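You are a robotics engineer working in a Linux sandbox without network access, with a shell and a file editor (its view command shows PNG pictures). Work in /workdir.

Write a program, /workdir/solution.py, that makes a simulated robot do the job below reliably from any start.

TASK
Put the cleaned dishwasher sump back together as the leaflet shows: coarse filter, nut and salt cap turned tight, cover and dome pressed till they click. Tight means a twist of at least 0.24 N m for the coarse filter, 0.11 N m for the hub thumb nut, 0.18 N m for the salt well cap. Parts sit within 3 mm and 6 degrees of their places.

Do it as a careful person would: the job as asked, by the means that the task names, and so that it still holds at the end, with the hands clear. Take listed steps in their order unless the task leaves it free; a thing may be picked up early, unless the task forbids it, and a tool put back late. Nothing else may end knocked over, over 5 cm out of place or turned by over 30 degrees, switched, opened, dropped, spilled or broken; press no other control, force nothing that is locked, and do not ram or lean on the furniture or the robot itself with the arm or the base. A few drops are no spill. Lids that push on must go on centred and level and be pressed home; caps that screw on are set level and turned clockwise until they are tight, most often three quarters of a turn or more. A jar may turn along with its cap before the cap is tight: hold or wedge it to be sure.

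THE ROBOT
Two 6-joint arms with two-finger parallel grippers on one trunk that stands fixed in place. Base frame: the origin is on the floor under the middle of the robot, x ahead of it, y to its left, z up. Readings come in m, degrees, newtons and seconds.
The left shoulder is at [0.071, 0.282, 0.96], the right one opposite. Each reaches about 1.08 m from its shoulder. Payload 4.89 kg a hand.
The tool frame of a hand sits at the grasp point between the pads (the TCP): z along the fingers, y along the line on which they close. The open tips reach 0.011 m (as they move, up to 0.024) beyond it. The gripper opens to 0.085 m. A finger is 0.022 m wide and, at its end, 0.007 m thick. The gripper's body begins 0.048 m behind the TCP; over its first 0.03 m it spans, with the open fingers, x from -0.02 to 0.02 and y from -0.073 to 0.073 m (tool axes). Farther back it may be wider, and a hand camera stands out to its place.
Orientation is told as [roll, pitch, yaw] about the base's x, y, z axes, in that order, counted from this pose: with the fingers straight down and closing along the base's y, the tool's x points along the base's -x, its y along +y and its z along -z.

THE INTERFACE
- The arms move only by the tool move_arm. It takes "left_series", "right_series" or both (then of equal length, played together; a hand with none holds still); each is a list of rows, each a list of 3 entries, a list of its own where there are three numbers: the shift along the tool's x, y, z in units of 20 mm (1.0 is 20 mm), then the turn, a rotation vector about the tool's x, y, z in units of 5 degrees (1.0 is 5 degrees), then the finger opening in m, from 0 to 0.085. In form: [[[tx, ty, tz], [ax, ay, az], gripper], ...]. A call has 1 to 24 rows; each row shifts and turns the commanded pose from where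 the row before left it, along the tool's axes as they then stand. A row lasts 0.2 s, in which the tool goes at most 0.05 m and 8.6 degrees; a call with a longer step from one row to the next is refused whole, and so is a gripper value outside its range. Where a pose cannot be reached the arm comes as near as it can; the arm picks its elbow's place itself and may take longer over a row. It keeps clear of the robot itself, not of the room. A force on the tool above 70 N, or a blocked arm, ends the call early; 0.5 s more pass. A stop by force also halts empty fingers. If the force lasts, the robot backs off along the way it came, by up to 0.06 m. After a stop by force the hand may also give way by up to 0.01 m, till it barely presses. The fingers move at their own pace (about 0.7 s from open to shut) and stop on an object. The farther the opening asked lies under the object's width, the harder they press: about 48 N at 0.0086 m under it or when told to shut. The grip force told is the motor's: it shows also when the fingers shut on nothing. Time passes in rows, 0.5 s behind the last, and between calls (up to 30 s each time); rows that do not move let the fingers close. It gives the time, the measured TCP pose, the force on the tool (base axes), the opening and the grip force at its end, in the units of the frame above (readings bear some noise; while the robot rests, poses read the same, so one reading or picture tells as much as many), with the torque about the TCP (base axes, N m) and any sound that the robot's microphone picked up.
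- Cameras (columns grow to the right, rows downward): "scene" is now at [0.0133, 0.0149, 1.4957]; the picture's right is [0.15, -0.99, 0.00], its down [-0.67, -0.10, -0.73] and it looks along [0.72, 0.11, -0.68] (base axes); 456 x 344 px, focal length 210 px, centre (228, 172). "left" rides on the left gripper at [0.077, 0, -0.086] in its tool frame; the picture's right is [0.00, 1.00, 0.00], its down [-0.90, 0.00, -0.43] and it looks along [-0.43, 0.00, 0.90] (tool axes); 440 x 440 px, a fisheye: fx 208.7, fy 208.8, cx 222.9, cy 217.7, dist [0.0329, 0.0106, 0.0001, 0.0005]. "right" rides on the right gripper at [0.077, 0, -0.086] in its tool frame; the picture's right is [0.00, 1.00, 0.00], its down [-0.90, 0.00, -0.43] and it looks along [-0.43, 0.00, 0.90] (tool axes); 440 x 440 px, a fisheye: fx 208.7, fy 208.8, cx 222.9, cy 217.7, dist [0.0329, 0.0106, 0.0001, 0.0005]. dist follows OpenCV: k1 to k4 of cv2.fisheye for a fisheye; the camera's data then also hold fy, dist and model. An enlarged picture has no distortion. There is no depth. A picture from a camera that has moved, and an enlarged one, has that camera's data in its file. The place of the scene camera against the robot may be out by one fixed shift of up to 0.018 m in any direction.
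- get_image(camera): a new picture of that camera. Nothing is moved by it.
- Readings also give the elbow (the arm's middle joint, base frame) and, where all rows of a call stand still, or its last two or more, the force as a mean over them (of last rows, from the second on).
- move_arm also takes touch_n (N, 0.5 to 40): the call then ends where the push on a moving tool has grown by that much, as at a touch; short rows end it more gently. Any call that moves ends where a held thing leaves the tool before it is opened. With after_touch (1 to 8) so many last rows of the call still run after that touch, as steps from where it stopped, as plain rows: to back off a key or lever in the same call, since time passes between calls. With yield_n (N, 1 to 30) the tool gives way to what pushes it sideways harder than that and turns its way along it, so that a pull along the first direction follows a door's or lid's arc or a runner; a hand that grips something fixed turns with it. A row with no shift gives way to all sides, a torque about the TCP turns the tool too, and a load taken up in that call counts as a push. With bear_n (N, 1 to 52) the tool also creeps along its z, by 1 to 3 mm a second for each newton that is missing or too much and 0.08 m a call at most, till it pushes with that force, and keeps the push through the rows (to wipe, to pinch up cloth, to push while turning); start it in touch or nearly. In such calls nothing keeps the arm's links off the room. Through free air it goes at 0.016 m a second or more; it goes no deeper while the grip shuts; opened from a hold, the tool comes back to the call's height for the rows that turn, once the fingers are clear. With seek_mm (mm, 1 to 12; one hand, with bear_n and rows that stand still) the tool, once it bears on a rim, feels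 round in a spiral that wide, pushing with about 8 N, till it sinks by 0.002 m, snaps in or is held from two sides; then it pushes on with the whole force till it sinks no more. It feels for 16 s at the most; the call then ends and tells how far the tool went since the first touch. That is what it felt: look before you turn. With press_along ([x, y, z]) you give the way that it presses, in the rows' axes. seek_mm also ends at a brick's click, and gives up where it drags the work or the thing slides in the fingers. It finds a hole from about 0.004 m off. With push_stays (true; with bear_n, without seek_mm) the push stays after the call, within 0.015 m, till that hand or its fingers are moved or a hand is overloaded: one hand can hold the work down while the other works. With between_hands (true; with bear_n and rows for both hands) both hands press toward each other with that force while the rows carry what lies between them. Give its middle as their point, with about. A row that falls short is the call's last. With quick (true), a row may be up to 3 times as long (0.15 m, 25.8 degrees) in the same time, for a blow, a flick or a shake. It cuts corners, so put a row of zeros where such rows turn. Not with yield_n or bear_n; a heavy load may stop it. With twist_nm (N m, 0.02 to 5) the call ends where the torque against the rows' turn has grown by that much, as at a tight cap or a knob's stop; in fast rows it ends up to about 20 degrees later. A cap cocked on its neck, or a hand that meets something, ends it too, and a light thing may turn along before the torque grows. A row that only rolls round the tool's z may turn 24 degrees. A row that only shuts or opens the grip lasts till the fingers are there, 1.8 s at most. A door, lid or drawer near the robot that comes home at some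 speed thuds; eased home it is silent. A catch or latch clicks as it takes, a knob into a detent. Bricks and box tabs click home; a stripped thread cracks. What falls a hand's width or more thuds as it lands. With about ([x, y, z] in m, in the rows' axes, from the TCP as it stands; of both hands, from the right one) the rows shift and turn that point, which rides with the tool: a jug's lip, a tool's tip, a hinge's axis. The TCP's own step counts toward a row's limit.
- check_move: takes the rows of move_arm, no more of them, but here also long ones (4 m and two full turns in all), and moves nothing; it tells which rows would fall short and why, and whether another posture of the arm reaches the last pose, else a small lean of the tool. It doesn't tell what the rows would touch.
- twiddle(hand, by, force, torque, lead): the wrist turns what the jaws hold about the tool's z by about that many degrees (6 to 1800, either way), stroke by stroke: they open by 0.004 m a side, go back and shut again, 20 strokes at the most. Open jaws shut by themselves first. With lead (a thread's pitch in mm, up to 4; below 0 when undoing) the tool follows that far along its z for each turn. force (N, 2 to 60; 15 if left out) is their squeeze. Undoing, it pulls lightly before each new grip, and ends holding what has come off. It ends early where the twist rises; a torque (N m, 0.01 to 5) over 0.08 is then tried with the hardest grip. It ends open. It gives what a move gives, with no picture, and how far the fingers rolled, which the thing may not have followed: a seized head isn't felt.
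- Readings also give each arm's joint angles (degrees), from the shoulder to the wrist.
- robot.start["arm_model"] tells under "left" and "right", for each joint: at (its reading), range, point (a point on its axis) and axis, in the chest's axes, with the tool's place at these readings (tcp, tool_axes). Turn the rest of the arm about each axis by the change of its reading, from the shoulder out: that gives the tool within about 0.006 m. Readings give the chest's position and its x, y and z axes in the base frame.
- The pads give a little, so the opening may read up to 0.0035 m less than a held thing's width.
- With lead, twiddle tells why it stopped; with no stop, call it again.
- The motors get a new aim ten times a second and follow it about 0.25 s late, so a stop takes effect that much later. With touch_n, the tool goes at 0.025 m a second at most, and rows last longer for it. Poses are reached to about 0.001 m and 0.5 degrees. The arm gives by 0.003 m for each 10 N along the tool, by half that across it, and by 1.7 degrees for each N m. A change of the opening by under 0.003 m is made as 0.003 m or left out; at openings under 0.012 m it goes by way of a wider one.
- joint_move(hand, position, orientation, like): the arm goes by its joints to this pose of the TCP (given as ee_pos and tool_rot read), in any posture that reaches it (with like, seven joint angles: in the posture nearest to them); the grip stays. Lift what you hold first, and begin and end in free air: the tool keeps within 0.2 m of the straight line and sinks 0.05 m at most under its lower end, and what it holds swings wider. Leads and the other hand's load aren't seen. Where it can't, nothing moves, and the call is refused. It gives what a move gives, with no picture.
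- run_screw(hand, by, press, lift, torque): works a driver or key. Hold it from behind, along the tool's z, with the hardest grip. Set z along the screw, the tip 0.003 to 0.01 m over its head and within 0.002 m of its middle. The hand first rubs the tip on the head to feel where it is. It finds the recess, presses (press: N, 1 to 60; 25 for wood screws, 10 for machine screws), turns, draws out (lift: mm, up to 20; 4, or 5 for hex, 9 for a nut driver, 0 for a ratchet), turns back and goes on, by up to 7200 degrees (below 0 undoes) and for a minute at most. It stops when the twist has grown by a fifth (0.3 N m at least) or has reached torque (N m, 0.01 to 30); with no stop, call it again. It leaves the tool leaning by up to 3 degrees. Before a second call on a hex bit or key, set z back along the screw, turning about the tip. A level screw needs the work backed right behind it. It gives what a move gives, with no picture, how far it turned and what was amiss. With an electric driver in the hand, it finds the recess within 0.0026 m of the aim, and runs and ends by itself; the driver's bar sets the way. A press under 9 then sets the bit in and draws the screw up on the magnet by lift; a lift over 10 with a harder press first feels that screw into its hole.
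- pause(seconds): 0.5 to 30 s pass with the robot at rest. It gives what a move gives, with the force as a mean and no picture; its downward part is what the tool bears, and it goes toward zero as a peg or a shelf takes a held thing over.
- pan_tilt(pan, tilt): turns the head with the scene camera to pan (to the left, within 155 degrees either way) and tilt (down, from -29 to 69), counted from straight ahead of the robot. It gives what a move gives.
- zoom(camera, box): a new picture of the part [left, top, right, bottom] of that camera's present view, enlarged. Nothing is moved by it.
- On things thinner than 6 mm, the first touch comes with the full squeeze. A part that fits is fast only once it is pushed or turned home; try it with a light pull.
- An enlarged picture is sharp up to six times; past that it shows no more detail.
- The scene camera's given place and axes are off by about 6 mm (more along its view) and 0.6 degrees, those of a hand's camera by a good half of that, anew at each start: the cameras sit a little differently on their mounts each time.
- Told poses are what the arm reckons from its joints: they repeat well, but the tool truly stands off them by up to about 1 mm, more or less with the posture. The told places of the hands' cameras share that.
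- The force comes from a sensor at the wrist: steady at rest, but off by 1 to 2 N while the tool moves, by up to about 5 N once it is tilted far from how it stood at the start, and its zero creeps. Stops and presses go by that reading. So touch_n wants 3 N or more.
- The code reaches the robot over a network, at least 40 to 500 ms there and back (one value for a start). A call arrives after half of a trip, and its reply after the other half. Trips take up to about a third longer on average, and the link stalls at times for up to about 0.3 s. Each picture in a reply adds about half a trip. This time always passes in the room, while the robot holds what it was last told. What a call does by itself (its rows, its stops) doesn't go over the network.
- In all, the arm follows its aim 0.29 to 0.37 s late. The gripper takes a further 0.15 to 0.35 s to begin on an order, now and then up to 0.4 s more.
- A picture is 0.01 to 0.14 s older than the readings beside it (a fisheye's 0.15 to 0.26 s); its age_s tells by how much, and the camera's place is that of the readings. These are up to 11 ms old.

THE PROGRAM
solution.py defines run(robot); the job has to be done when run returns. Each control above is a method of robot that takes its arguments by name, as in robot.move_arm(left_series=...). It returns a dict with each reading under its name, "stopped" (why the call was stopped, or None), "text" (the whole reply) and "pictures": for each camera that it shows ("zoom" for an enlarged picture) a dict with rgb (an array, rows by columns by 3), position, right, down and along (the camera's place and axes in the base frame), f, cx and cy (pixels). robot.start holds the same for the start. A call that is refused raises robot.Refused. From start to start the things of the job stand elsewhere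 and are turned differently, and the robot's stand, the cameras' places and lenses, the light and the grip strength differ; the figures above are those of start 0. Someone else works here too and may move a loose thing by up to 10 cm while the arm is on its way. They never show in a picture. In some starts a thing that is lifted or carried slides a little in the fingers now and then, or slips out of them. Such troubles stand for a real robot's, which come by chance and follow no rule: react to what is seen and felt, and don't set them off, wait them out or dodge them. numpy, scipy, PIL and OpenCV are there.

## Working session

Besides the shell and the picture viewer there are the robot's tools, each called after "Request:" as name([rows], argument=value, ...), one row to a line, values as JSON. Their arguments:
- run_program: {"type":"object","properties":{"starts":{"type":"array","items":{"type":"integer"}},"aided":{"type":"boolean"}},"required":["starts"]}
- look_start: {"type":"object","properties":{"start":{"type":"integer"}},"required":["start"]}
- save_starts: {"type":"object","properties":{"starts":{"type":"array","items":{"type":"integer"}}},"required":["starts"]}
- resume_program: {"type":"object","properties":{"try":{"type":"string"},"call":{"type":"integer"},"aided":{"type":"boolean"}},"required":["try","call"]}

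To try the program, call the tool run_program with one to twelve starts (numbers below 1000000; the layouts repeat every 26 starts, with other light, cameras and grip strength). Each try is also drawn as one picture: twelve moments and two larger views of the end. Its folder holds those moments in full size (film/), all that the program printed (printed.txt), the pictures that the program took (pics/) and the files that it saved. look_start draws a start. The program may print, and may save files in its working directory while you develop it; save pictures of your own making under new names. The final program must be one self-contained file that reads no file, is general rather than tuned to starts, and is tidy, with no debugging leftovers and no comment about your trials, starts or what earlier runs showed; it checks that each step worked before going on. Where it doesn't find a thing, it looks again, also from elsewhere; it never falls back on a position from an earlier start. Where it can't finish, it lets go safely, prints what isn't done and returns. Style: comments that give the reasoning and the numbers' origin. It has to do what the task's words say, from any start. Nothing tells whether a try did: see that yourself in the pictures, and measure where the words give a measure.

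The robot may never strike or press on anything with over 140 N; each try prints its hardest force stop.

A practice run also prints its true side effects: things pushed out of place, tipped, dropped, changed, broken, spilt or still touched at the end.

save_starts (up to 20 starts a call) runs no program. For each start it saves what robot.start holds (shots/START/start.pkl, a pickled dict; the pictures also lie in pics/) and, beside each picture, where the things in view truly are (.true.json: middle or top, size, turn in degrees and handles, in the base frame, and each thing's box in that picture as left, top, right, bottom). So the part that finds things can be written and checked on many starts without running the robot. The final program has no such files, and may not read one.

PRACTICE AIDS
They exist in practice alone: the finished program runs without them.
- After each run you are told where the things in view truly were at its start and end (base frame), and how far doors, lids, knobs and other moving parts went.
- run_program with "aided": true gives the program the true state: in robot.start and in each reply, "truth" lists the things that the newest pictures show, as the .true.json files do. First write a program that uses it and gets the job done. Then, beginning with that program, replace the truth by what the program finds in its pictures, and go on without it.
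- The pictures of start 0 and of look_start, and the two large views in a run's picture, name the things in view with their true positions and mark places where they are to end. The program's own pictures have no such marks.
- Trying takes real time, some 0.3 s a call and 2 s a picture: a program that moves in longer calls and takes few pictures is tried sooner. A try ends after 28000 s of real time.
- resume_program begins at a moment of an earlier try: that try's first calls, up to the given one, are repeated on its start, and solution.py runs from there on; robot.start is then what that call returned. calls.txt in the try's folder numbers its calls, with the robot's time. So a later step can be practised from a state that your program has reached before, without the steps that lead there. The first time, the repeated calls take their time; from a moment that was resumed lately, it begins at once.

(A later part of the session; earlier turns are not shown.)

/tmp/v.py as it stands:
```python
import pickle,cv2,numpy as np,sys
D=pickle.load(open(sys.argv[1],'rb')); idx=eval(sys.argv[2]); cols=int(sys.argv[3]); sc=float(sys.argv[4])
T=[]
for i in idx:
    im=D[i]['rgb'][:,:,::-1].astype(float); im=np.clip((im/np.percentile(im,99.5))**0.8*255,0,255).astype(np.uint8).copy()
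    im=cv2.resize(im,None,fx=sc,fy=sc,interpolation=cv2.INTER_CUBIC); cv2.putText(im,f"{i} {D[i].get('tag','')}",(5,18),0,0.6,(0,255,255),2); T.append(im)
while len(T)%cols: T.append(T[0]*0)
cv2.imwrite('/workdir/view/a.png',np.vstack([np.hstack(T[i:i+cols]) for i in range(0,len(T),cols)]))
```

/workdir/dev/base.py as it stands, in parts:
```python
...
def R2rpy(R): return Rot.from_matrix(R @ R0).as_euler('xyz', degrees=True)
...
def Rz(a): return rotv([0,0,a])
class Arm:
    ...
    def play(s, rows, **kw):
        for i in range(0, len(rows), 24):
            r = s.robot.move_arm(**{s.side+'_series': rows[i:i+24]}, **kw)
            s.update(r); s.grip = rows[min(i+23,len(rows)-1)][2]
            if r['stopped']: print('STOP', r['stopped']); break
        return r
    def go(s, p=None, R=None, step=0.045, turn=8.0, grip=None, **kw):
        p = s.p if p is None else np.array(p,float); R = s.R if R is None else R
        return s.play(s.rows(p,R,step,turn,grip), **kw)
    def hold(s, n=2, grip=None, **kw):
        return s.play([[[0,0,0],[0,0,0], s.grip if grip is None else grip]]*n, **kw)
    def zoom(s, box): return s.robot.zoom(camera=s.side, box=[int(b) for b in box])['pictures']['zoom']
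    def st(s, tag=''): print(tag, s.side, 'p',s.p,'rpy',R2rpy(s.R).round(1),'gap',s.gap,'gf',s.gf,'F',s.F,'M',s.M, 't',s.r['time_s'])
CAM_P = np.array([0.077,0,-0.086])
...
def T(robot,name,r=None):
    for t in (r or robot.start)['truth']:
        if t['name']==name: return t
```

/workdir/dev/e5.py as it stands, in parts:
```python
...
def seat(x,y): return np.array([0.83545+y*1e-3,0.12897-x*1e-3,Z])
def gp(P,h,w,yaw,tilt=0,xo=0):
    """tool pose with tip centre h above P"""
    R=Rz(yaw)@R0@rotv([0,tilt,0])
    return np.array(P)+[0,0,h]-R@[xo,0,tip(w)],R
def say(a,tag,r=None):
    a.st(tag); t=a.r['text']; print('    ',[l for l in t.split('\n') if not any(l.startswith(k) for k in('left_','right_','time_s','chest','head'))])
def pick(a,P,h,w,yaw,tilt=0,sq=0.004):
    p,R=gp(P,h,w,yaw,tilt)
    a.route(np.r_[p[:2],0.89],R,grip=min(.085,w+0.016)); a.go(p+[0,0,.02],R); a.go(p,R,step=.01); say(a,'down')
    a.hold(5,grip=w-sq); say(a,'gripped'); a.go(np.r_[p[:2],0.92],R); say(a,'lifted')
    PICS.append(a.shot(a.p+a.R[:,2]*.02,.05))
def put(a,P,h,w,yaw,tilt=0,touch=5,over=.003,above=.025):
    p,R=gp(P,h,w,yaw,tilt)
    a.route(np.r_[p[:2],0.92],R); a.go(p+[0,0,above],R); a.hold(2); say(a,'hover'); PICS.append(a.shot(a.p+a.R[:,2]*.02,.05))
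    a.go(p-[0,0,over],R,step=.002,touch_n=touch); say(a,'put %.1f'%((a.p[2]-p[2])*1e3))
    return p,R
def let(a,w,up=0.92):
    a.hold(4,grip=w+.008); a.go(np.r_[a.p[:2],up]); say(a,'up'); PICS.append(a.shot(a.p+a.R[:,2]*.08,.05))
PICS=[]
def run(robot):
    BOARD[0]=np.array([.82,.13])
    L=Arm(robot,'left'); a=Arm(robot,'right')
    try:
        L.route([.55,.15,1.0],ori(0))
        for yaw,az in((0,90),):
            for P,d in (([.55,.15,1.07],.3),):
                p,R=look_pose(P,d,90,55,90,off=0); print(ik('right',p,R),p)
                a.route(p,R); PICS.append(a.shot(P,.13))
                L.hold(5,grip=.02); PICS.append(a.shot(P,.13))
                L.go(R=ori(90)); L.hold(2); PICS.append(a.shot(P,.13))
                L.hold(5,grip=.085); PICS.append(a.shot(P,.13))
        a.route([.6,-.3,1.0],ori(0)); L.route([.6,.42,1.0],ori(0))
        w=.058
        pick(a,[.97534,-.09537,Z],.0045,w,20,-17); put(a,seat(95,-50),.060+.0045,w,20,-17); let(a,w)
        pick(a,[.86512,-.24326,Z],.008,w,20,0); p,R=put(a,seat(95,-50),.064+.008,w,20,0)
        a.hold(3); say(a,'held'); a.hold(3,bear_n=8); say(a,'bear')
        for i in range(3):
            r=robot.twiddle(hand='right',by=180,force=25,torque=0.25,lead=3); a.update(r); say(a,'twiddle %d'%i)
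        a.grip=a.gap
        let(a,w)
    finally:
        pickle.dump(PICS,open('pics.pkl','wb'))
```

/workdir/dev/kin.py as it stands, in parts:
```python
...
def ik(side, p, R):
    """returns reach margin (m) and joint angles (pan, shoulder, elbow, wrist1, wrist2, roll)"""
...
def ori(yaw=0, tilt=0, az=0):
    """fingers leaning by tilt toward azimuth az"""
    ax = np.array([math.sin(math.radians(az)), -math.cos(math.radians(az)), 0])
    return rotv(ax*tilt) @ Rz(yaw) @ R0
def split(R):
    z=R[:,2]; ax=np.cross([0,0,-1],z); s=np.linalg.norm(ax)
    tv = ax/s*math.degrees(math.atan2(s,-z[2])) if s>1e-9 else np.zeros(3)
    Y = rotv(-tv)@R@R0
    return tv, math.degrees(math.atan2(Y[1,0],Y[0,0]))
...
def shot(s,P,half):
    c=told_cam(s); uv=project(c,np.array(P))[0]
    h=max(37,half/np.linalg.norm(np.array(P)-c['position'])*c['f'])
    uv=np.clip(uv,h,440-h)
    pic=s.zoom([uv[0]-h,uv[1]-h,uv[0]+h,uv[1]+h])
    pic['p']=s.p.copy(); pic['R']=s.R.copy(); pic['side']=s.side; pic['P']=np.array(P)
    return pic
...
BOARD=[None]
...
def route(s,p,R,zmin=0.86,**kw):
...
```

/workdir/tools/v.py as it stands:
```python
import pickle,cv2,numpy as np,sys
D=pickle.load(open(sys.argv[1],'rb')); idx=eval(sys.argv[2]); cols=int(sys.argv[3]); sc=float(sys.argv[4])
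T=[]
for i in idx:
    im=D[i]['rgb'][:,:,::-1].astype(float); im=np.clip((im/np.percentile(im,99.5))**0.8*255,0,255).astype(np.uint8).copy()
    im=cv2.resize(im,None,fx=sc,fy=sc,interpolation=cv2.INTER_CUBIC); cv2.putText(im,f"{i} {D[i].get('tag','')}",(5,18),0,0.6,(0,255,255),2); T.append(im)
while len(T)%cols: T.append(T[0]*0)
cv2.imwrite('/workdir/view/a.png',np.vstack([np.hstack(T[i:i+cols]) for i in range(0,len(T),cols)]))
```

View /workdir/view/a.png

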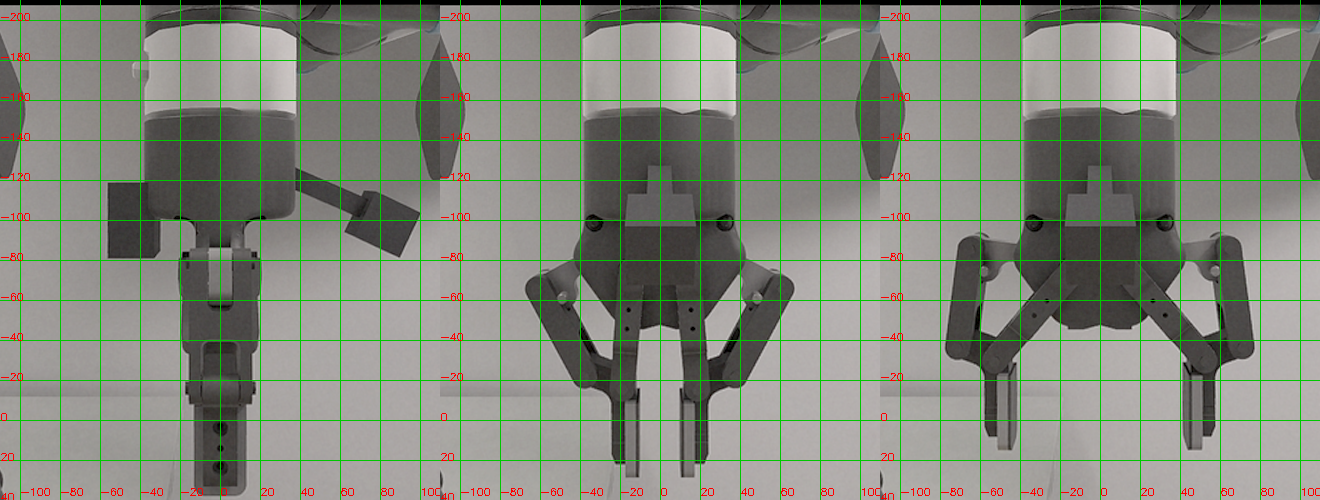

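```bash
cd /workdir; python - <<'E'
s=open('dev/e5.py').read()
head=s[:s.index('def run(robot)')]
head=head.replace("""print('    ',[l for l in t.split('\\n') if not any(l.startswith(k) for k in('left_','right_','time_s','chest','head'))])""","""x=[l for l in t.split('\\n') if not any(l.startswith(k) for k in('left_','right_','left j','right j','time_s','chest','head','stopped in'))]
    if x: print('    ',x)""")
open('dev/eh.py','w').write(head+'''
def turn(a,deg,C,step=8,**kw):
    n=int(math.ceil(abs(deg)/step)); up=a.R.T@[0,0,1]
    rows=[[[0,0,0],(up*deg/n/5).tolist(),a.grip]]*n
    if 'bear_n' in kw: kw['press_along']=(-up).tolist()
    ab=a.R.T@(np.r_[C[:2],a.p[2]-.018]-a.p)
    return a.play(rows+[[[0,0,0],[0,0,0],a.grip]]*kw.pop('rest',0),about=ab.tolist(),**kw)
def press(a,P,top,yaw,tilt=0):
    p,R=gp(P,top,0,yaw,tilt); a.go(np.r_[p[:2],p[2]+.02],R,grip=0); a.hold(4); a.go(p-[0,0,.01],R,step=.002,touch_n=4); say(a,'touch %.1f'%((a.p[2]-p[2])*1e3))
    for f in (10,20,30,40,50):
        a.hold(5,bear_n=f); say(a,'bear %d %.1f'%(f,(a.p[2]-p[2])*1e3))
        if 'click' in a.r['text']: break
    a.go(np.r_[a.p[:2],.92]); PICS.append(a.shot(a.p+a.R[:,2]*.08,.05))
''')
E
cat > dev/e6.py <<'E'
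def run(robot):
    BOARD[0]=np.array([.82,.13])
    L=Arm(robot,'left'); a=Arm(robot,'right')
    try:
        L.route([.6,.42,1.0],ori(0))
        o=Rz(20)@[0,.0262,0]
        w=.006
        P=np.array([.97534,-.09537,Z])+o
        p,R=gp(P,.0045,w,20,-15); a.route(np.r_[p[:2],0.89],R,grip=.02); a.go(p+[0,0,.02],R); a.go(p,R,step=.01); say(a,'down'); PICS.append(a.shot(a.p+a.R[:,2]*.02,.06))
        for g in(.008,.004,.0):
            a.hold(5,grip=g); say(a,'gripped'); PICS.append(a.shot(a.p+a.R[:,2]*.02,.06))
        a.go(np.r_[p[:2],0.92],R); say(a,'lifted'); PICS.append(a.shot(a.p+a.R[:,2]*.02,.06))
        p,R=gp(seat(95,-50)+o,.080+.0035,w,20,-15)
        a.route(np.r_[p[:2],0.92],R); a.go(p+[0,0,.01],R); a.hold(2); say(a,'hover'); PICS.append(a.shot(a.p+a.R[:,2]*.02,.06))
        a.go(p,R,step=.002,touch_n=4); say(a,'put'); PICS.append(a.shot(a.p+a.R[:,2]*.02,.06))
        let(a,.008)
        pick(a,[.77616,-.17633,Z],.008,.030,20,-10); put(a,seat(100,60),.060+.008,.030,20,-10,above=.03); let(a,.030)
        pick(a,[.75025,-.07421,Z],.015,.0446,20,-10); put(a,seat(100,60),.060+.015,.0446,20,-10,above=.03); let(a,.0446); press(a,seat(100,60),.089+.002,20,-10)
        w=.058
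        pick(a,[.86512,-.24326,Z],.008,w,150,0); p,R=put(a,seat(95,-50),.064+.008,w,150,0)
        for k in range(3):
            for i in range(10):
                turn(a,-24,seat(95,-50),bear_n=5,twist_nm=.1); say(a,'turn')
                if a.r['stopped']: break
            if a.r['stopped']: break
            a.hold(4,grip=.07); turn(a,240,seat(95,-50)); a.hold(5,grip=w-.004)
        for i in range(12):
            turn(a,-3,seat(95,-50),rest=3); say(a,'small')
        let(a,w)
    finally:
        pickle.dump(PICS,open('pics.pkl','wb'))
E
cat dev/base.py dev/kin.py dev/eh.py dev/e6.py > solution.py; python - <<'E'
exec(open('/workdir/solution.py').read())
for P,t in((seat(100,60),-10),(np.array([.97534,-.07,Z]),-15)):
    p,R=gp(P,.0045,.03,20,t); print(t,R[:,2],ik('right',p,R),ik('right',np.r_[p[:2],.92],R))
E
```

```text
-10 [ 0.1632  0.0594 -0.9848] (0.021801028426434055, 20.13819769875135, 26.55379666036926, 0.13609817313720898) (0.002320307514649733, 20.13819769875135, 8.645446841278586, 0.13609817313720898)
-15 [ 0.2432  0.0885 -0.9659] (0.011987602976979539, 12.53886735974925, 19.670405543410588, -7.209622194178889) (-0.005024678058258347, 12.53886735974925, 0.0, -7.209622194178889)
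```

```bash
cd /workdir; sed -i 's/20,-15/20,-18/g; s/20,-10/20,-12/g' dev/e6.py; cat dev/base.py dev/kin.py dev/eh.py dev/e6.py > solution.py
```

```text
(no output)
```

Request:
run_program(starts=[4], aided=true)

```text
start 4: the program ran to its end; ended at 131 s after 87 calls; force stops 0; side effects: none; picture: runs/011_start4/film.png
truly, at the start (base frame, m): sump pan middle [0.847, 0.13, 0.812], turned -90.0 degrees; check valve middle [0.625, 0.426, 0.759], turned 84.0 degrees; sump sieve middle [0.785, 0.395, 0.761], turned -90.0 degrees; fine filter middle [0.649, 0.344, 0.782], turned 29.0 degrees; bearing ring middle [0.674, -0.035, 0.753], turned 55.0 degrees; short spray arm middle [0.67, 0.13, 0.757], turned -90.0 degrees; float middle [0.776, -0.175, 0.757], turned 141.0 degrees; salt seal middle [0.975, -0.094, 0.753], turned 58.0 degrees; feed pipe middle [0.674, -0.261, 0.784], turned 152.0 degrees; pump cover middle [0.896, 0.413, 0.757], turned 7.0 degrees; coarse filter middle [0.816, 0.525, 0.77], turned 61.0 degrees; hub thumb nut middle [0.717, -0.14, 0.758], turned 22.0 degrees; float dome middle [0.75, -0.073, 0.763], turned -138.0 degrees; salt well cap middle [0.865, -0.242, 0.758], turned 47.0 degrees
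truly, at the end (base frame, m): sump pan middle [0.847, 0.13, 0.812], turned -90.0 degrees; check valve middle [0.625, 0.426, 0.759], turned 84.0 degrees; sump sieve middle [0.785, 0.395, 0.761], turned -90.0 degrees; fine filter middle [0.649, 0.344, 0.782], turned 29.0 degrees; bearing ring middle [0.674, -0.035, 0.753], turned 55.0 degrees; short spray arm middle [0.67, 0.13, 0.757], turned -90.0 degrees; float middle [0.896, 0.029, 0.817], turned 141.0 degrees; salt seal middle [0.784, 0.034, 0.825], turned 40.0 degrees; feed pipe middle [0.674, -0.261, 0.784], turned 152.0 degrees; pump cover middle [0.896, 0.413, 0.757], turned 7.0 degrees; coarse filter middle [0.813, 0.527, 0.769], turned 148.0 degrees; hub thumb nut middle [0.717, -0.14, 0.758], turned 22.0 degrees; float dome middle [0.895, 0.03, 0.824], turned -139.0 degrees; salt well cap middle [0.785, 0.034, 0.843], turned -5.0 degrees; sump board middle [0.82, 0.13, 0.75], turned -90.0 degrees; sump leaflet middle [1.155, 0.187, 0.873], turned -93.0 degrees
.1 -0.1 -0.1] M [ 0.02 -0.04 -0.01] t 98.7
lifted right p [ 0.8653 -0.2427  0.9198] rpy [  0.1   0.  150. ] gap 0.0572 gf 18.9 F [-0.4  0.4 -1. ] M [-0.06 -0.06 -0.02] t 100.3
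hover right p [0.7854 0.034  0.8646] rpy [  0.1   0.  150. ] gap 0.0572 gf 18.9 F [ 0.   0.9 -0.6] M [-0.1   0.   -0.01] t 105.6
STOP stopped in row 5 (right hand): the force on the tool changed by as much as was asked; the commanded pose now lies on the row's line, as far along as the tool got
put 22.2 right p [0.786  0.0344 0.8621] rpy [ -0.2   0.1 150. ] gap 0.0572 gf 18.9 F [-0.8  0.5 -0.2] M [-0.01 -0.13 -0.01] t 107.5
STOP stopped in row 3 (right hand): the torque grew by the amount asked; the commanded pose is now the measured one
turn right p [0.7863 0.0345 0.8616] rpy [ -0.6   0.4 133. ] gap 0.0572 gf 18.1 F [-0.1  1.1  0.4] M [ 0.01 -0.15 -0.02] t 109.0
small right p [0.7863 0.0345 0.8617] rpy [ -0.7   0.4 130.2] gap 0.0572 gf 18.3 F [ 0.   0.5 -1.7] M [-0.05 -0.08 -0.01] t 110.5
small right p [0.7864 0.0346 0.8617] rpy [ -0.7   0.4 127.2] gap 0.0572 gf 18.8 F [ 0.1  0.2 -0.1] M [0.04 0.   0.  ] t 112.1
small right p [0.7863 0.0346 0.8617] rpy [ -0.7   0.3 124.5] gap 0.0572 gf 18.7 F [-0.7  0.  -0.4] M [ 0.06 -0.07 -0.02] t 113.7
small right p [0.7863 0.0347 0.8618] rpy [ -0.7   0.3 121.4] gap 0.0572 gf 18.4 F [-0.1 -0.1 -0.4] M [ 0.07 -0.01 -0.01] t 115.3
small right p [0.7863 0.0341 0.8621] rpy [ -0.8   0.2 118.3] gap 0.0572 gf 18.0 F [-0.6  2.5  0.2] M [0.   0.06 0.01] t 116.8
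small right p [0.7861 0.0344 0.8617] rpy [ -0.7   0.3 115.3] gap 0.0572 gf 18.5 F [-0.4  1.   0.9] M [ 0.1  -0.11 -0.03] t 118.4
small right p [0.7858 0.0344 0.8615] rpy [ -0.7   0.3 112.5] gap 0.0572 gf 18.9 F [-0.2  0.3 -0.1] M [-0.01 -0.07 -0.02] t 120.0
small right p [0.7859 0.0344 0.8615] rpy [ -0.8   0.3 109.5] gap 0.0572 gf 18.3 F [0.2 0.4 0.2] M [-0.02  0.03 -0.02] t 121.6
small right p [0.7859 0.0344 0.8615] rpy [ -0.8   0.4 106.4] gap 0.0572 gf 18.4 F [ 0.7  0.  -0.2] M [-0.02  0.02 -0.01] t 123.2
small right p [0.7859 0.0345 0.8615] rpy [ -0.8   0.4 103.3] gap 0.0572 gf 18.4 F [ 0.1 -0.7 -1.1] M [0.13 0.02 0.  ] t 124.8
small right p [0.7859 0.0342 0.8616] rpy [ -0.8   0.2 100.3] gap 0.0572 gf 19.1 F [ 0.2  2.2 -0.2] M [0.12 0.08 0.01] t 126.3
small right p [0.7858 0.0344 0.8618] rpy [-0.8  0.5 97.3] gap 0.0572 gf 18.7 F [ 0.2  0.3 -0.1] M [ 0.06 -0.02 -0.04] t 127.9
up right p [0.7868 0.0338 0.9193] rpy [-0.8  0.5 97.3] gap 0.0664 gf 0.1 F [-0.3  0.  -1.1] M [ 0.   -0.04 -0.02] t 131.1
```

```bash
cd /workdir; d=$(ls -d runs/* | tail -1); cat $d/printed.txt | cut -c1-170; python tools/v.py $d/pics.pkl "range(len(D))" 5 0.62
```

```text
down right p [ 0.9592 -0.0738  0.7765] rpy [  0.2 -18.   19.9] gap 0.02 gf 0.0 F [-0.5 -0.3  0.2] M [ 0.04 -0.06  0.01] t 8.1
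gripped right p [ 0.9592 -0.0736  0.7762] rpy [  0.2 -18.   19.9] gap 0.0081 gf 0.1 F [-0.7 -0.3 -0.3] M [ 0.05 -0.1   0.01] t 10.9
gripped right p [ 0.9592 -0.0736  0.7765] rpy [  0.2 -18.   19.9] gap 0.0051 gf 36.0 F [-0.5 -0.3 -0.3] M [ 0.06 -0.07  0.  ] t 12.9
gripped right p [ 0.9592 -0.0736  0.7766] rpy [  0.2 -18.   20. ] gap 0.0051 gf 36.0 F [-0.6  0.1  0.1] M [ 0.01 -0.11 -0.01] t 14.8
lifted right p [ 0.9592 -0.0728  0.9193] rpy [ -0.3 -18.   20.1] gap 0.0051 gf 36.7 F [-1.4  0.7 -1. ] M [-0.09 -0.21 -0.09] t 16.6
hover right p [0.7689 0.0565 0.8658] rpy [ -0.2 -17.9  20.1] gap 0.0051 gf 36.1 F [-0.4 -0.3 -0.5] M [ 0.05 -0.08 -0.01] t 21.8
STOP stopped in row 6 (right hand): the force on the tool changed by as much as was asked; the commanded pose now lies on the row's line, as far along as the tool got
put right p [0.7693 0.0559 0.8568] rpy [ -0.3 -17.9  20.1] gap 0.0051 gf 36.0 F [-0.2 -0.2  0.6] M [ 0.03 -0.08 -0.03] t 24.2
up right p [0.7694 0.0548 0.9193] rpy [ -0.2 -17.9  20.1] gap 0.0159 gf 0.1 F [ 0.  -0.2 -0.5] M [ 0.02 -0.01 -0.02] t 27.5
down right p [ 0.7721 -0.178   0.7795] rpy [  0.1 -12.1  20. ] gap 0.0459 gf 0.0 F [ 0.1 -0.3  0.3] M [ 0.05 -0.02  0.  ] t 32.7
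gripped right p [ 0.7721 -0.1781  0.7796] rpy [  0.1 -12.1  20. ] gap 0.03 gf 18.9 F [ 0.1 -0.4  0.5] M [ 0.07 -0.01  0.  ] t 34.9
lifted right p [ 0.7714 -0.1778  0.9199] rpy [  0.1 -12.1  20. ] gap 0.03 gf 18.6 F [-0.8  0.3 -1.5] M [-0.04 -0.13 -0.05] t 36.4
hover right p [0.8904 0.0271 0.8696] rpy [ -0.2 -11.6  20.1] gap 0.03 gf 19.0 F [-0.2 -0.2 -0.4] M [ 0.06 -0.02 -0.01] t 41.6
STOP stopped in row 17 (right hand): the force on the tool changed by as much as was asked; the commanded pose now lies on the row's line, as far along as the tool got
put 0.1 right p [0.8913 0.0273 0.8397] rpy [  0.2 -12.2  20. ] gap 0.03 gf 18.9 F [-0.4 -1.3  0.1] M [ 0.19 -0.11  0.02] t 46.3
up right p [0.8902 0.0275 0.9196] rpy [  0.2 -12.2  20. ] gap 0.0381 gf 0.1 F [-0.1 -0.7 -0.9] M [ 0.09 -0.02  0.  ] t 49.5
down right p [ 0.7459 -0.0761  0.7857] rpy [  0.5 -12.2  20.1] gap 0.0613 gf 0.1 F [-0.5 -0.9  1.2] M [ 0.1  -0.01 -0.01] t 54.2
gripped right p [ 0.7459 -0.0758  0.7845] rpy [  0.2 -12.1  20.2] gap 0.0443 gf 18.0 F [-0.4  0.2  0.5] M [ 0.   -0.04 -0.03] t 56.8
lifted right p [ 0.746  -0.0759  0.92  ] rpy [  0.1 -12.   20.2] gap 0.0443 gf 18.7 F [-1.   0.  -0.8] M [ 0.   -0.16 -0.05] t 58.4
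hover right p [0.8906 0.0271 0.8748] rpy [ -0.1 -12.   20.2] gap 0.0443 gf 18.2 F [-1.   0.4 -0.4] M [-0.05 -0.17 -0.02] t 63.2
STOP stopped in row 17 (right hand): the force on the tool changed by as much as was asked; the commanded pose now lies on the row's line, as far along as the tool got
put 0.7 right p [0.8907 0.0278 0.8456] rpy [  0.  -12.1  20.1] gap 0.0443 gf 18.3 F [-0.4  0.8  1.1] M [-0.01 -0.02 -0.01] t 67.8
up right p [0.891  0.0276 0.9194] rpy [  0.  -12.   19.7] gap 0.0529 gf 0.0 F [-0.8  0.  -0.4] M [-0.01 -0.12 -0.05] t 70.9
STOP stopped in row 14 (right hand): the force on the tool changed by as much as was asked; the commanded pose now lies on the row's line, as far along as the tool got
touch 0.5 right p [0.8907 0.0267 0.8636] rpy [ -0.2 -12.2  20.3] gap 0.0 gf 28.8 F [-0.5  0.2  1.5] M [-0.03 -0.1  -0.03] t 78.0
bear 10 -0.0 right p [0.8911 0.0271 0.8631] rpy [ -0.1 -12.1  19.8] gap 0.0 gf 28.8 F [-4.3 -1.3  8. ] M [-0.01  0.04 -0.01] t 79.8
bear 20 -1.2 right p [0.8912 0.0271 0.8619] rpy [ -0.1 -12.   19.8] gap 0.0 gf 28.8 F [-9.9 -2.9 17.4] M [-0.16  0.3  -0.01] t 81.6
     ['heard: snap']
bear 30 -1.4 right p [0.8917 0.0274 0.8617] rpy [ -0.3 -11.8  19.8] gap 0.0 gf 28.9 F [-15.5  -6.6  28.4] M [-0.28  0.51  0.  ] t 83.4
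bear 40 -1.4 right p [0.8919 0.0274 0.8617] rpy [ -0.3 -11.9  19.8] gap 0.0 gf 29.3 F [-17.6  -7.6  36. ] M [-0.3   0.55  0.  ] t 85.2
bear 50 -1.5 right p [0.892  0.0275 0.8616] rpy [ -0.3 -11.9  19.8] gap 0.0 gf 29.2 F [-21.   -9.1  46.4] M [-0.33  0.76  0.01] t 87.0
down right p [ 0.8648 -0.2437  0.7754] rpy [  0.2  -0.2 150. ] gap 0.0748 gf 0.0 F [-0.3  0.  -0.2] M [ 0.01 -0.06 -0.01] t 96.1
gripped right p [ 0.8648 -0.2437  0.7753] rpy [  0.2  -0.2 150. ] gap 0.0572 gf 19.2 F [-0.1 -0.1 -0.1] M [ 0.02 -0.04 -0.01] t 98.7
lifted right p [ 0.8653 -0.2427  0.9198] rpy [  0.1   0.  150. ] gap 0.0572 gf 18.9 F [-0.4  0.4 -1. ] M [-0.06 -0.06 -0.02] t 100.3
hover right p [0.7854 0.034  0.8646] rpy [  0.1   0.  150. ] gap 0.0572 gf 18.9 F [ 0.   0.9 -0.6] M [-0.1   0.   -0.01] t 105.6
STOP stopped in row 5 (right hand): the force on the tool changed by as much as was asked; the commanded pose now lies on the row's line, as far along as the tool got
put 22.2 right p [0.786  0.0344 0.8621] rpy [ -0.2   0.1 150. ] gap 0.0572 gf 18.9 F [-0.8  0.5 -0.2] M [-0.01 -0.13 -0.01] t 107.5
STOP stopped in row 3 (right hand): the torque grew by the amount asked; the commanded pose is now the measured one
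turn right p [0.7863 0.0345 0.8616] rpy [ -0.6   0.4 133. ] gap 0.0572 gf 18.1 F [-0.1  1.1  0.4] M [ 0.01 -0.15 -0.02] t 109.0
small right p [0.7863 0.0345 0.8617] rpy [ -0.7   0.4 130.2] gap 0.0572 gf 18.3 F [ 0.   0.5 -1.7] M [-0.05 -0.08 -0.01] t 110.5
small right p [0.7864 0.0346 0.8617] rpy [ -0.7   0.4 127.2] gap 0.0572 gf 18.8 F [ 0.1  0.2 -0.1] M [0.04 0.   0.  ] t 112.1
small right p [0.7863 0.0346 0.8617] rpy [ -0.7   0.3 124.5] gap 0.0572 gf 18.7 F [-0.7  0.  -0.4] M [ 0.06 -0.07 -0.02] t 113.7
small right p [0.7863 0.0347 0.8618] rpy [ -0.7   0.3 121.4] gap 0.0572 gf 18.4 F [-0.1 -0.1 -0.4] M [ 0.07 -0.01 -0.01] t 115.3
small right p [0.7863 0.0341 0.8621] rpy [ -0.8   0.2 118.3] gap 0.0572 gf 18.0 F [-0.6  2.5  0.2] M [0.   0.06 0.01] t 116.8
small right p [0.7861 0.0344 0.8617] rpy [ -0.7   0.3 115.3] gap 0.0572 gf 18.5 F [-0.4  1.   0.9] M [ 0.1  -0.11 -0.03] t 118.4
small right p [0.7858 0.0344 0.8615] rpy [ -0.7   0.3 112.5] gap 0.0572 gf 18.9 F [-0.2  0.3 -0.1] M [-0.01 -0.07 -0.02] t 120.0
small right p [0.7859 0.0344 0.8615] rpy [ -0.8   0.3 109.5] gap 0.0572 gf 18.3 F [0.2 0.4 0.2] M [-0.02  0.03 -0.02] t 121.6
small right p [0.7859 0.0344 0.8615] rpy [ -0.8   0.4 106.4] gap 0.0572 gf 18.4 F [ 0.7  0.  -0.2] M [-0.02  0.02 -0.01] t 123.2
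small right p [0.7859 0.0345 0.8615] rpy [ -0.8   0.4 103.3] gap 0.0572 gf 18.4 F [ 0.1 -0.7 -1.1] M [0.13 0.02 0.  ] t 124.8
small right p [0.7859 0.0342 0.8616] rpy [ -0.8   0.2 100.3] gap 0.0572 gf 19.1 F [ 0.2  2.2 -0.2] M [0.12 0.08 0.01] t 126.3
small right p [0.7858 0.0344 0.8618] rpy [-0.8  0.5 97.3] gap 0.0572 gf 18.7 F [ 0.2  0.3 -0.1] M [ 0.06 -0.02 -0.04] t 127.9
up right p [0.7868 0.0338 0.9193] rpy [-0.8  0.5 97.3] gap 0.0664 gf 0.1 F [-0.3  0.  -1.1] M [ 0.   -0.04 -0.02] t 131.1
```

View /workdir/view/a.png

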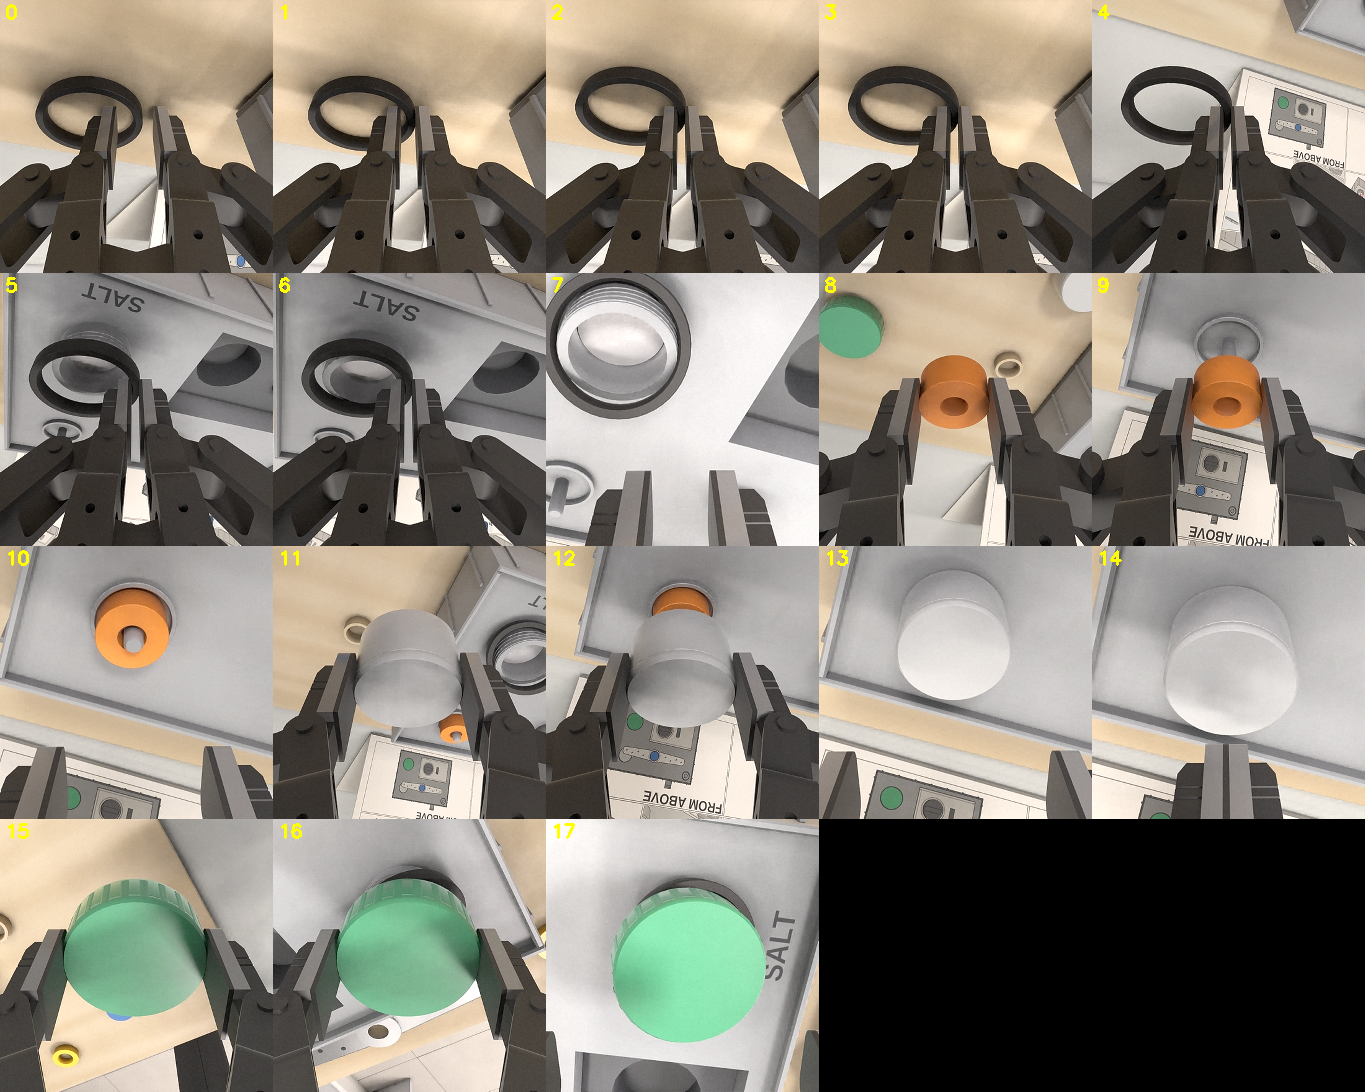

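```bash
cd /workdir; python - <<'E'
s=open('dev/eh.py').read().replace("if 'click' in","if 'heard' in")
open('dev/eh.py','w').write(s)
s=open('dev/base.py').read()
s=s.replace("print(tag, s.side, 'p',s.p,'rpy',R2rpy(s.R).round(1),'gap',s.gap,'gf',s.gf,'F',s.F,'M',s.M, 't',s.r['time_s'])","print(tag,(s.p*1e3).round(1),R2rpy(s.R).round(1),s.gap,s.gf,'F',s.F,'Mz',s.M[2])").replace("print('STOP', r['stopped'])","print('STOP', r['stopped'][:70])")
open('dev/base.py','w').write(s)
E
cat > dev/e7.py <<'E'
def screw(a,C,w,A,n,tw,step=8):
    for k in range(n):
        turn(a,-2*A,C,step=step,bear_n=5,twist_nm=tw); say(a,'turn')
        if a.r['stopped']: break
        a.hold(4,grip=w+.01); turn(a,2*A,C); a.hold(5,grip=w-.004)
    for i in range(14):
        turn(a,-3,C,rest=3); say(a,'small')
def run(robot):
    BOARD[0]=np.array([.82,.13])
    L=Arm(robot,'left'); a=Arm(robot,'right')
    try:
        L.route([.6,.42,1.0],ori(0))
        w=.058
        pick(a,[.86512,-.24326,Z],.008,w,140,0); p,R=put(a,seat(95,-50),.064+.008,w,140,0)
        screw(a,seat(95,-50),w,90,8,.15)
        let(a,w)
        pick(a,[.67457,-.03645,Z],.004,.032,20,-15); put(a,seat(0,45),.090+.004,.032,20,-15,above=.045); let(a,.032,.94)
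        pick(a,[.67079,.12863,Z],.007,.040,90,0,0.004) if 0 else None
    finally:
        pickle.dump(PICS,open('pics.pkl','wb'))
E
cat dev/base.py dev/kin.py dev/eh.py dev/e7.py > solution.py
```

```text
(no output)
```

Request:
run_program(starts=[4], aided=true)

```text
start 4: the program ran to its end; ended at 123 s after 55 calls; force stops 0; side effects: none; picture: runs/012_start4/film.png
truly, at the start (base frame, m): sump pan middle [0.847, 0.13, 0.812], turned -90.0 degrees; check valve middle [0.625, 0.426, 0.759], turned 84.0 degrees; sump sieve middle [0.785, 0.395, 0.761], turned -90.0 degrees; fine filter middle [0.649, 0.344, 0.782], turned 29.0 degrees; bearing ring middle [0.674, -0.035, 0.753], turned 55.0 degrees; short spray arm middle [0.67, 0.13, 0.757], turned -90.0 degrees; float middle [0.776, -0.175, 0.757], turned 141.0 degrees; salt seal middle [0.975, -0.094, 0.753], turned 58.0 degrees; feed pipe middle [0.674, -0.261, 0.784], turned 152.0 degrees; pump cover middle [0.896, 0.413, 0.757], turned 7.0 degrees; coarse filter middle [0.816, 0.525, 0.77], turned 61.0 degrees; hub thumb nut middle [0.717, -0.14, 0.758], turned 22.0 degrees; float dome middle [0.75, -0.073, 0.763], turned -138.0 degrees; salt well cap middle [0.865, -0.242, 0.758], turned 47.0 degrees
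truly, at the end (base frame, m): sump pan middle [0.847, 0.13, 0.812], turned -90.0 degrees; check valve middle [0.625, 0.426, 0.759], turned 84.0 degrees; sump sieve middle [0.785, 0.395, 0.761], turned -90.0 degrees; fine filter middle [0.649, 0.344, 0.782], turned 29.0 degrees; bearing ring middle [0.847, 0.092, 0.813], turned -144.0 degrees; short spray arm middle [0.67, 0.13, 0.757], turned -90.0 degrees; float middle [0.776, -0.175, 0.757], turned 141.0 degrees; salt seal middle [0.975, -0.094, 0.753], turned 58.0 degrees; feed pipe middle [0.674, -0.261, 0.784], turned 152.0 degrees; pump cover middle [0.896, 0.413, 0.757], turned 7.0 degrees; coarse filter middle [0.813, 0.527, 0.769], turned 148.0 degrees; hub thumb nut middle [0.717, -0.14, 0.758], turned 22.0 degrees; float dome middle [0.75, -0.073, 0.763], turned -138.0 degrees; salt well cap middle [0.785, 0.035, 0.826], turned 46.0 degrees; sump board middle [0.82, 0.13, 0.75], turned -90.0 degrees; sump leaflet middle [1.155, 0.187, 0.873], turned -93.0 degrees
.1 F [-0.4  0.1  0.7] Mz -0.01
turn [784.2  35.  848.1] [  0.2   0.2 -40.1] 0.0581 19.4 F [-3.8  1.4  3.5] Mz 0.02
turn [782.3  36.7 844.2] [  0.    0.4 -39.9] 0.0575 19.1 F [-5.1  1.   4.9] Mz -0.01
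turn [779.7  39.  839.9] [ -0.2   0.3 -40. ] 0.0575 18.7 F [-1.8 -0.3  5.8] Mz -0.01
STOP stopped in row 23 (right hand): the torque grew by the amount asked; t
turn [776.4  38.6 835.4] [ -0.3   0.5 -25.1] 0.0575 18.3 F [ 0.8  0.1 -0.6] Mz -0.18
small [776.6  38.9 835.4] [ -0.3   0.5 -27.2] 0.0575 17.2 F [ 0.1  0.3 -0.9] Mz 0.17
small [776.6  39.1 835.4] [ -0.4   0.5 -30.4] 0.0575 18.6 F [ 0.1  0.3 -0.6] Mz 0.18
small [776.9  39.5 835.4] [ -0.4   0.5 -33.2] 0.0575 18.5 F [-0.7 -0.4 -1.3] Mz 0.21
small [777.3  40.2 835.4] [ -0.4   0.5 -36.5] 0.0575 17.9 F [-0.7 -0.1 -0.4] Mz 0.24
small [777.6  40.5 835.4] [ -0.4   0.5 -39.3] 0.0575 18.3 F [-0.4 -0.4 -0.3] Mz 0.24
small [777.7  41.  835.4] [ -0.4   0.6 -41.5] 0.0581 18.5 F [-3.8 -0.9  0.5] Mz 0.63
small [777.   42.5 835.6] [ -0.5   0.8 -44.8] 0.0575 18.5 F [-4.7  2.4 -0.5] Mz 0.44
small [776.8  43.9 835.5] [ -0.3   0.9 -47.6] 0.0572 19.4 F [-6.4  4.8  0. ] Mz 0.55
small [776.5  45.2 835.9] [ -0.5   0.9 -50.5] 0.0572 17.7 F [-9.3  4.6  0.8] Mz 0.62
small [777.7  44.8 835.6] [ -0.1   0.9 -54. ] 0.0567 18.4 F [-5.8  4.3  0.2] Mz 0.22
small [779.   43.7 835.6] [ -0.4   0.8 -57.1] 0.0572 19.0 F [-7.1  0.1  0. ] Mz 0.37
small [779.9  43.2 835.5] [ -0.4   0.7 -59.6] 0.0572 19.4 F [-4.5 -0.9 -0.5] Mz 0.55
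small [780.8  42.6 835.3] [ -0.6   0.7 -62.4] 0.0575 20.6 F [-4.8 -2.  -1.2] Mz 0.67
small [780.6  44.4 835.2] [ -0.4   0.6 -65.3] 0.0581 21.1 F [-6.1 -1.  -1. ] Mz 0.62
up [781.7  43.5 920.3] [ -0.2   0.6 -66.7] 0.0667 0.2 F [ 0.7  0.  -0.9] Mz -0.04
down [668.3 -38.4 775.5] [  0.  -15.   20.3] 0.0481 0.0 F [-0.1 -0.4 -0.5] Mz -0.01
gripped [668.4 -38.5 775.5] [  0.  -15.   20.3] 0.0321 18.6 F [ 0.7 -0.2  0. ] Mz -0.01
lifted [668.6 -38.7 920.1] [  0.  -14.9  20.3] 0.0321 17.9 F [-0.3 -0.4 -0.9] Mz 0.01
NO ROUTE [0.8747 0.1269 0.92  ]
hover [866.5 118.5 910.8] [  0.3 -15.3  19.7] 0.0313 17.6 F [-0.7  0.3 -0.6] Mz -0.03
STOP stopped in row 7 (right hand): the force on the tool changed by as muc
put 37.0 [867.3 119.6 902.1] [  0.3 -15.2  19.6] 0.0313 17.9 F [-0.5  0.4 -0.3] Mz -0.02
up [866.2 119.5 911.2] [  0.3 -15.3  19.6] 0.0408 0.1 F [-0.1  0.6 -0.3] Mz -0.04
     ['right hand out of reach, approached as far as the arm can: row 1 (row 1: joint 3 at its end (1 is at the shoulder); short by 0.029 m and 0.0 degrees)']
```

```bash
cd /workdir; d=$(ls -d runs/* | tail -1); head -22 $d/printed.txt | cut -c1-150
```

```text
down [ 865.3 -243.5  775.9] [ -0.3   0.  139.9] 0.0745 0.1 F [-0.2 -1.   0. ] Mz 0.01
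gripped [ 865.1 -243.5  775.9] [  0.   -0.3 140.3] 0.0581 19.4 F [-0.3 -0.1 -0.5] Mz 0.01
lifted [ 864.2 -243.6  920. ] [ -0.1  -0.1 139.9] 0.0581 18.7 F [-0.2  0.1 -0.7] Mz -0.02
hover [785.7  33.8 865.3] [  0.1   0.1 139.9] 0.0581 19.5 F [ 0.2 -0.1 -0.6] Mz -0.02
STOP stopped in row 10 (right hand): the force on the tool changed by as mu
put 10.1 [785.5  33.9 850. ] [  0.1   0.1 139.9] 0.0581 19.1 F [-0.4  0.1  0.7] Mz -0.01
turn [784.2  35.  848.1] [  0.2   0.2 -40.1] 0.0581 19.4 F [-3.8  1.4  3.5] Mz 0.02
turn [782.3  36.7 844.2] [  0.    0.4 -39.9] 0.0575 19.1 F [-5.1  1.   4.9] Mz -0.01
turn [779.7  39.  839.9] [ -0.2   0.3 -40. ] 0.0575 18.7 F [-1.8 -0.3  5.8] Mz -0.01
STOP stopped in row 23 (right hand): the torque grew by the amount asked; t
turn [776.4  38.6 835.4] [ -0.3   0.5 -25.1] 0.0575 18.3 F [ 0.8  0.1 -0.6] Mz -0.18
small [776.6  38.9 835.4] [ -0.3   0.5 -27.2] 0.0575 17.2 F [ 0.1  0.3 -0.9] Mz 0.17
small [776.6  39.1 835.4] [ -0.4   0.5 -30.4] 0.0575 18.6 F [ 0.1  0.3 -0.6] Mz 0.18
small [776.9  39.5 835.4] [ -0.4   0.5 -33.2] 0.0575 18.5 F [-0.7 -0.4 -1.3] Mz 0.21
small [777.3  40.2 835.4] [ -0.4   0.5 -36.5] 0.0575 17.9 F [-0.7 -0.1 -0.4] Mz 0.24
small [777.6  40.5 835.4] [ -0.4   0.5 -39.3] 0.0575 18.3 F [-0.4 -0.4 -0.3] Mz 0.24
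small [777.7  41.  835.4] [ -0.4   0.6 -41.5] 0.0581 18.5 F [-3.8 -0.9  0.5] Mz 0.63
small [777.   42.5 835.6] [ -0.5   0.8 -44.8] 0.0575 18.5 F [-4.7  2.4 -0.5] Mz 0.44
small [776.8  43.9 835.5] [ -0.3   0.9 -47.6] 0.0572 19.4 F [-6.4  4.8  0. ] Mz 0.55
small [776.5  45.2 835.9] [ -0.5   0.9 -50.5] 0.0572 17.7 F [-9.3  4.6  0.8] Mz 0.62
small [777.7  44.8 835.6] [ -0.1   0.9 -54. ] 0.0567 18.4 F [-5.8  4.3  0.2] Mz 0.22
small [779.   43.7 835.6] [ -0.4   0.8 -57.1] 0.0572 19.0 F [-7.1  0.1  0. ] Mz 0.37
```

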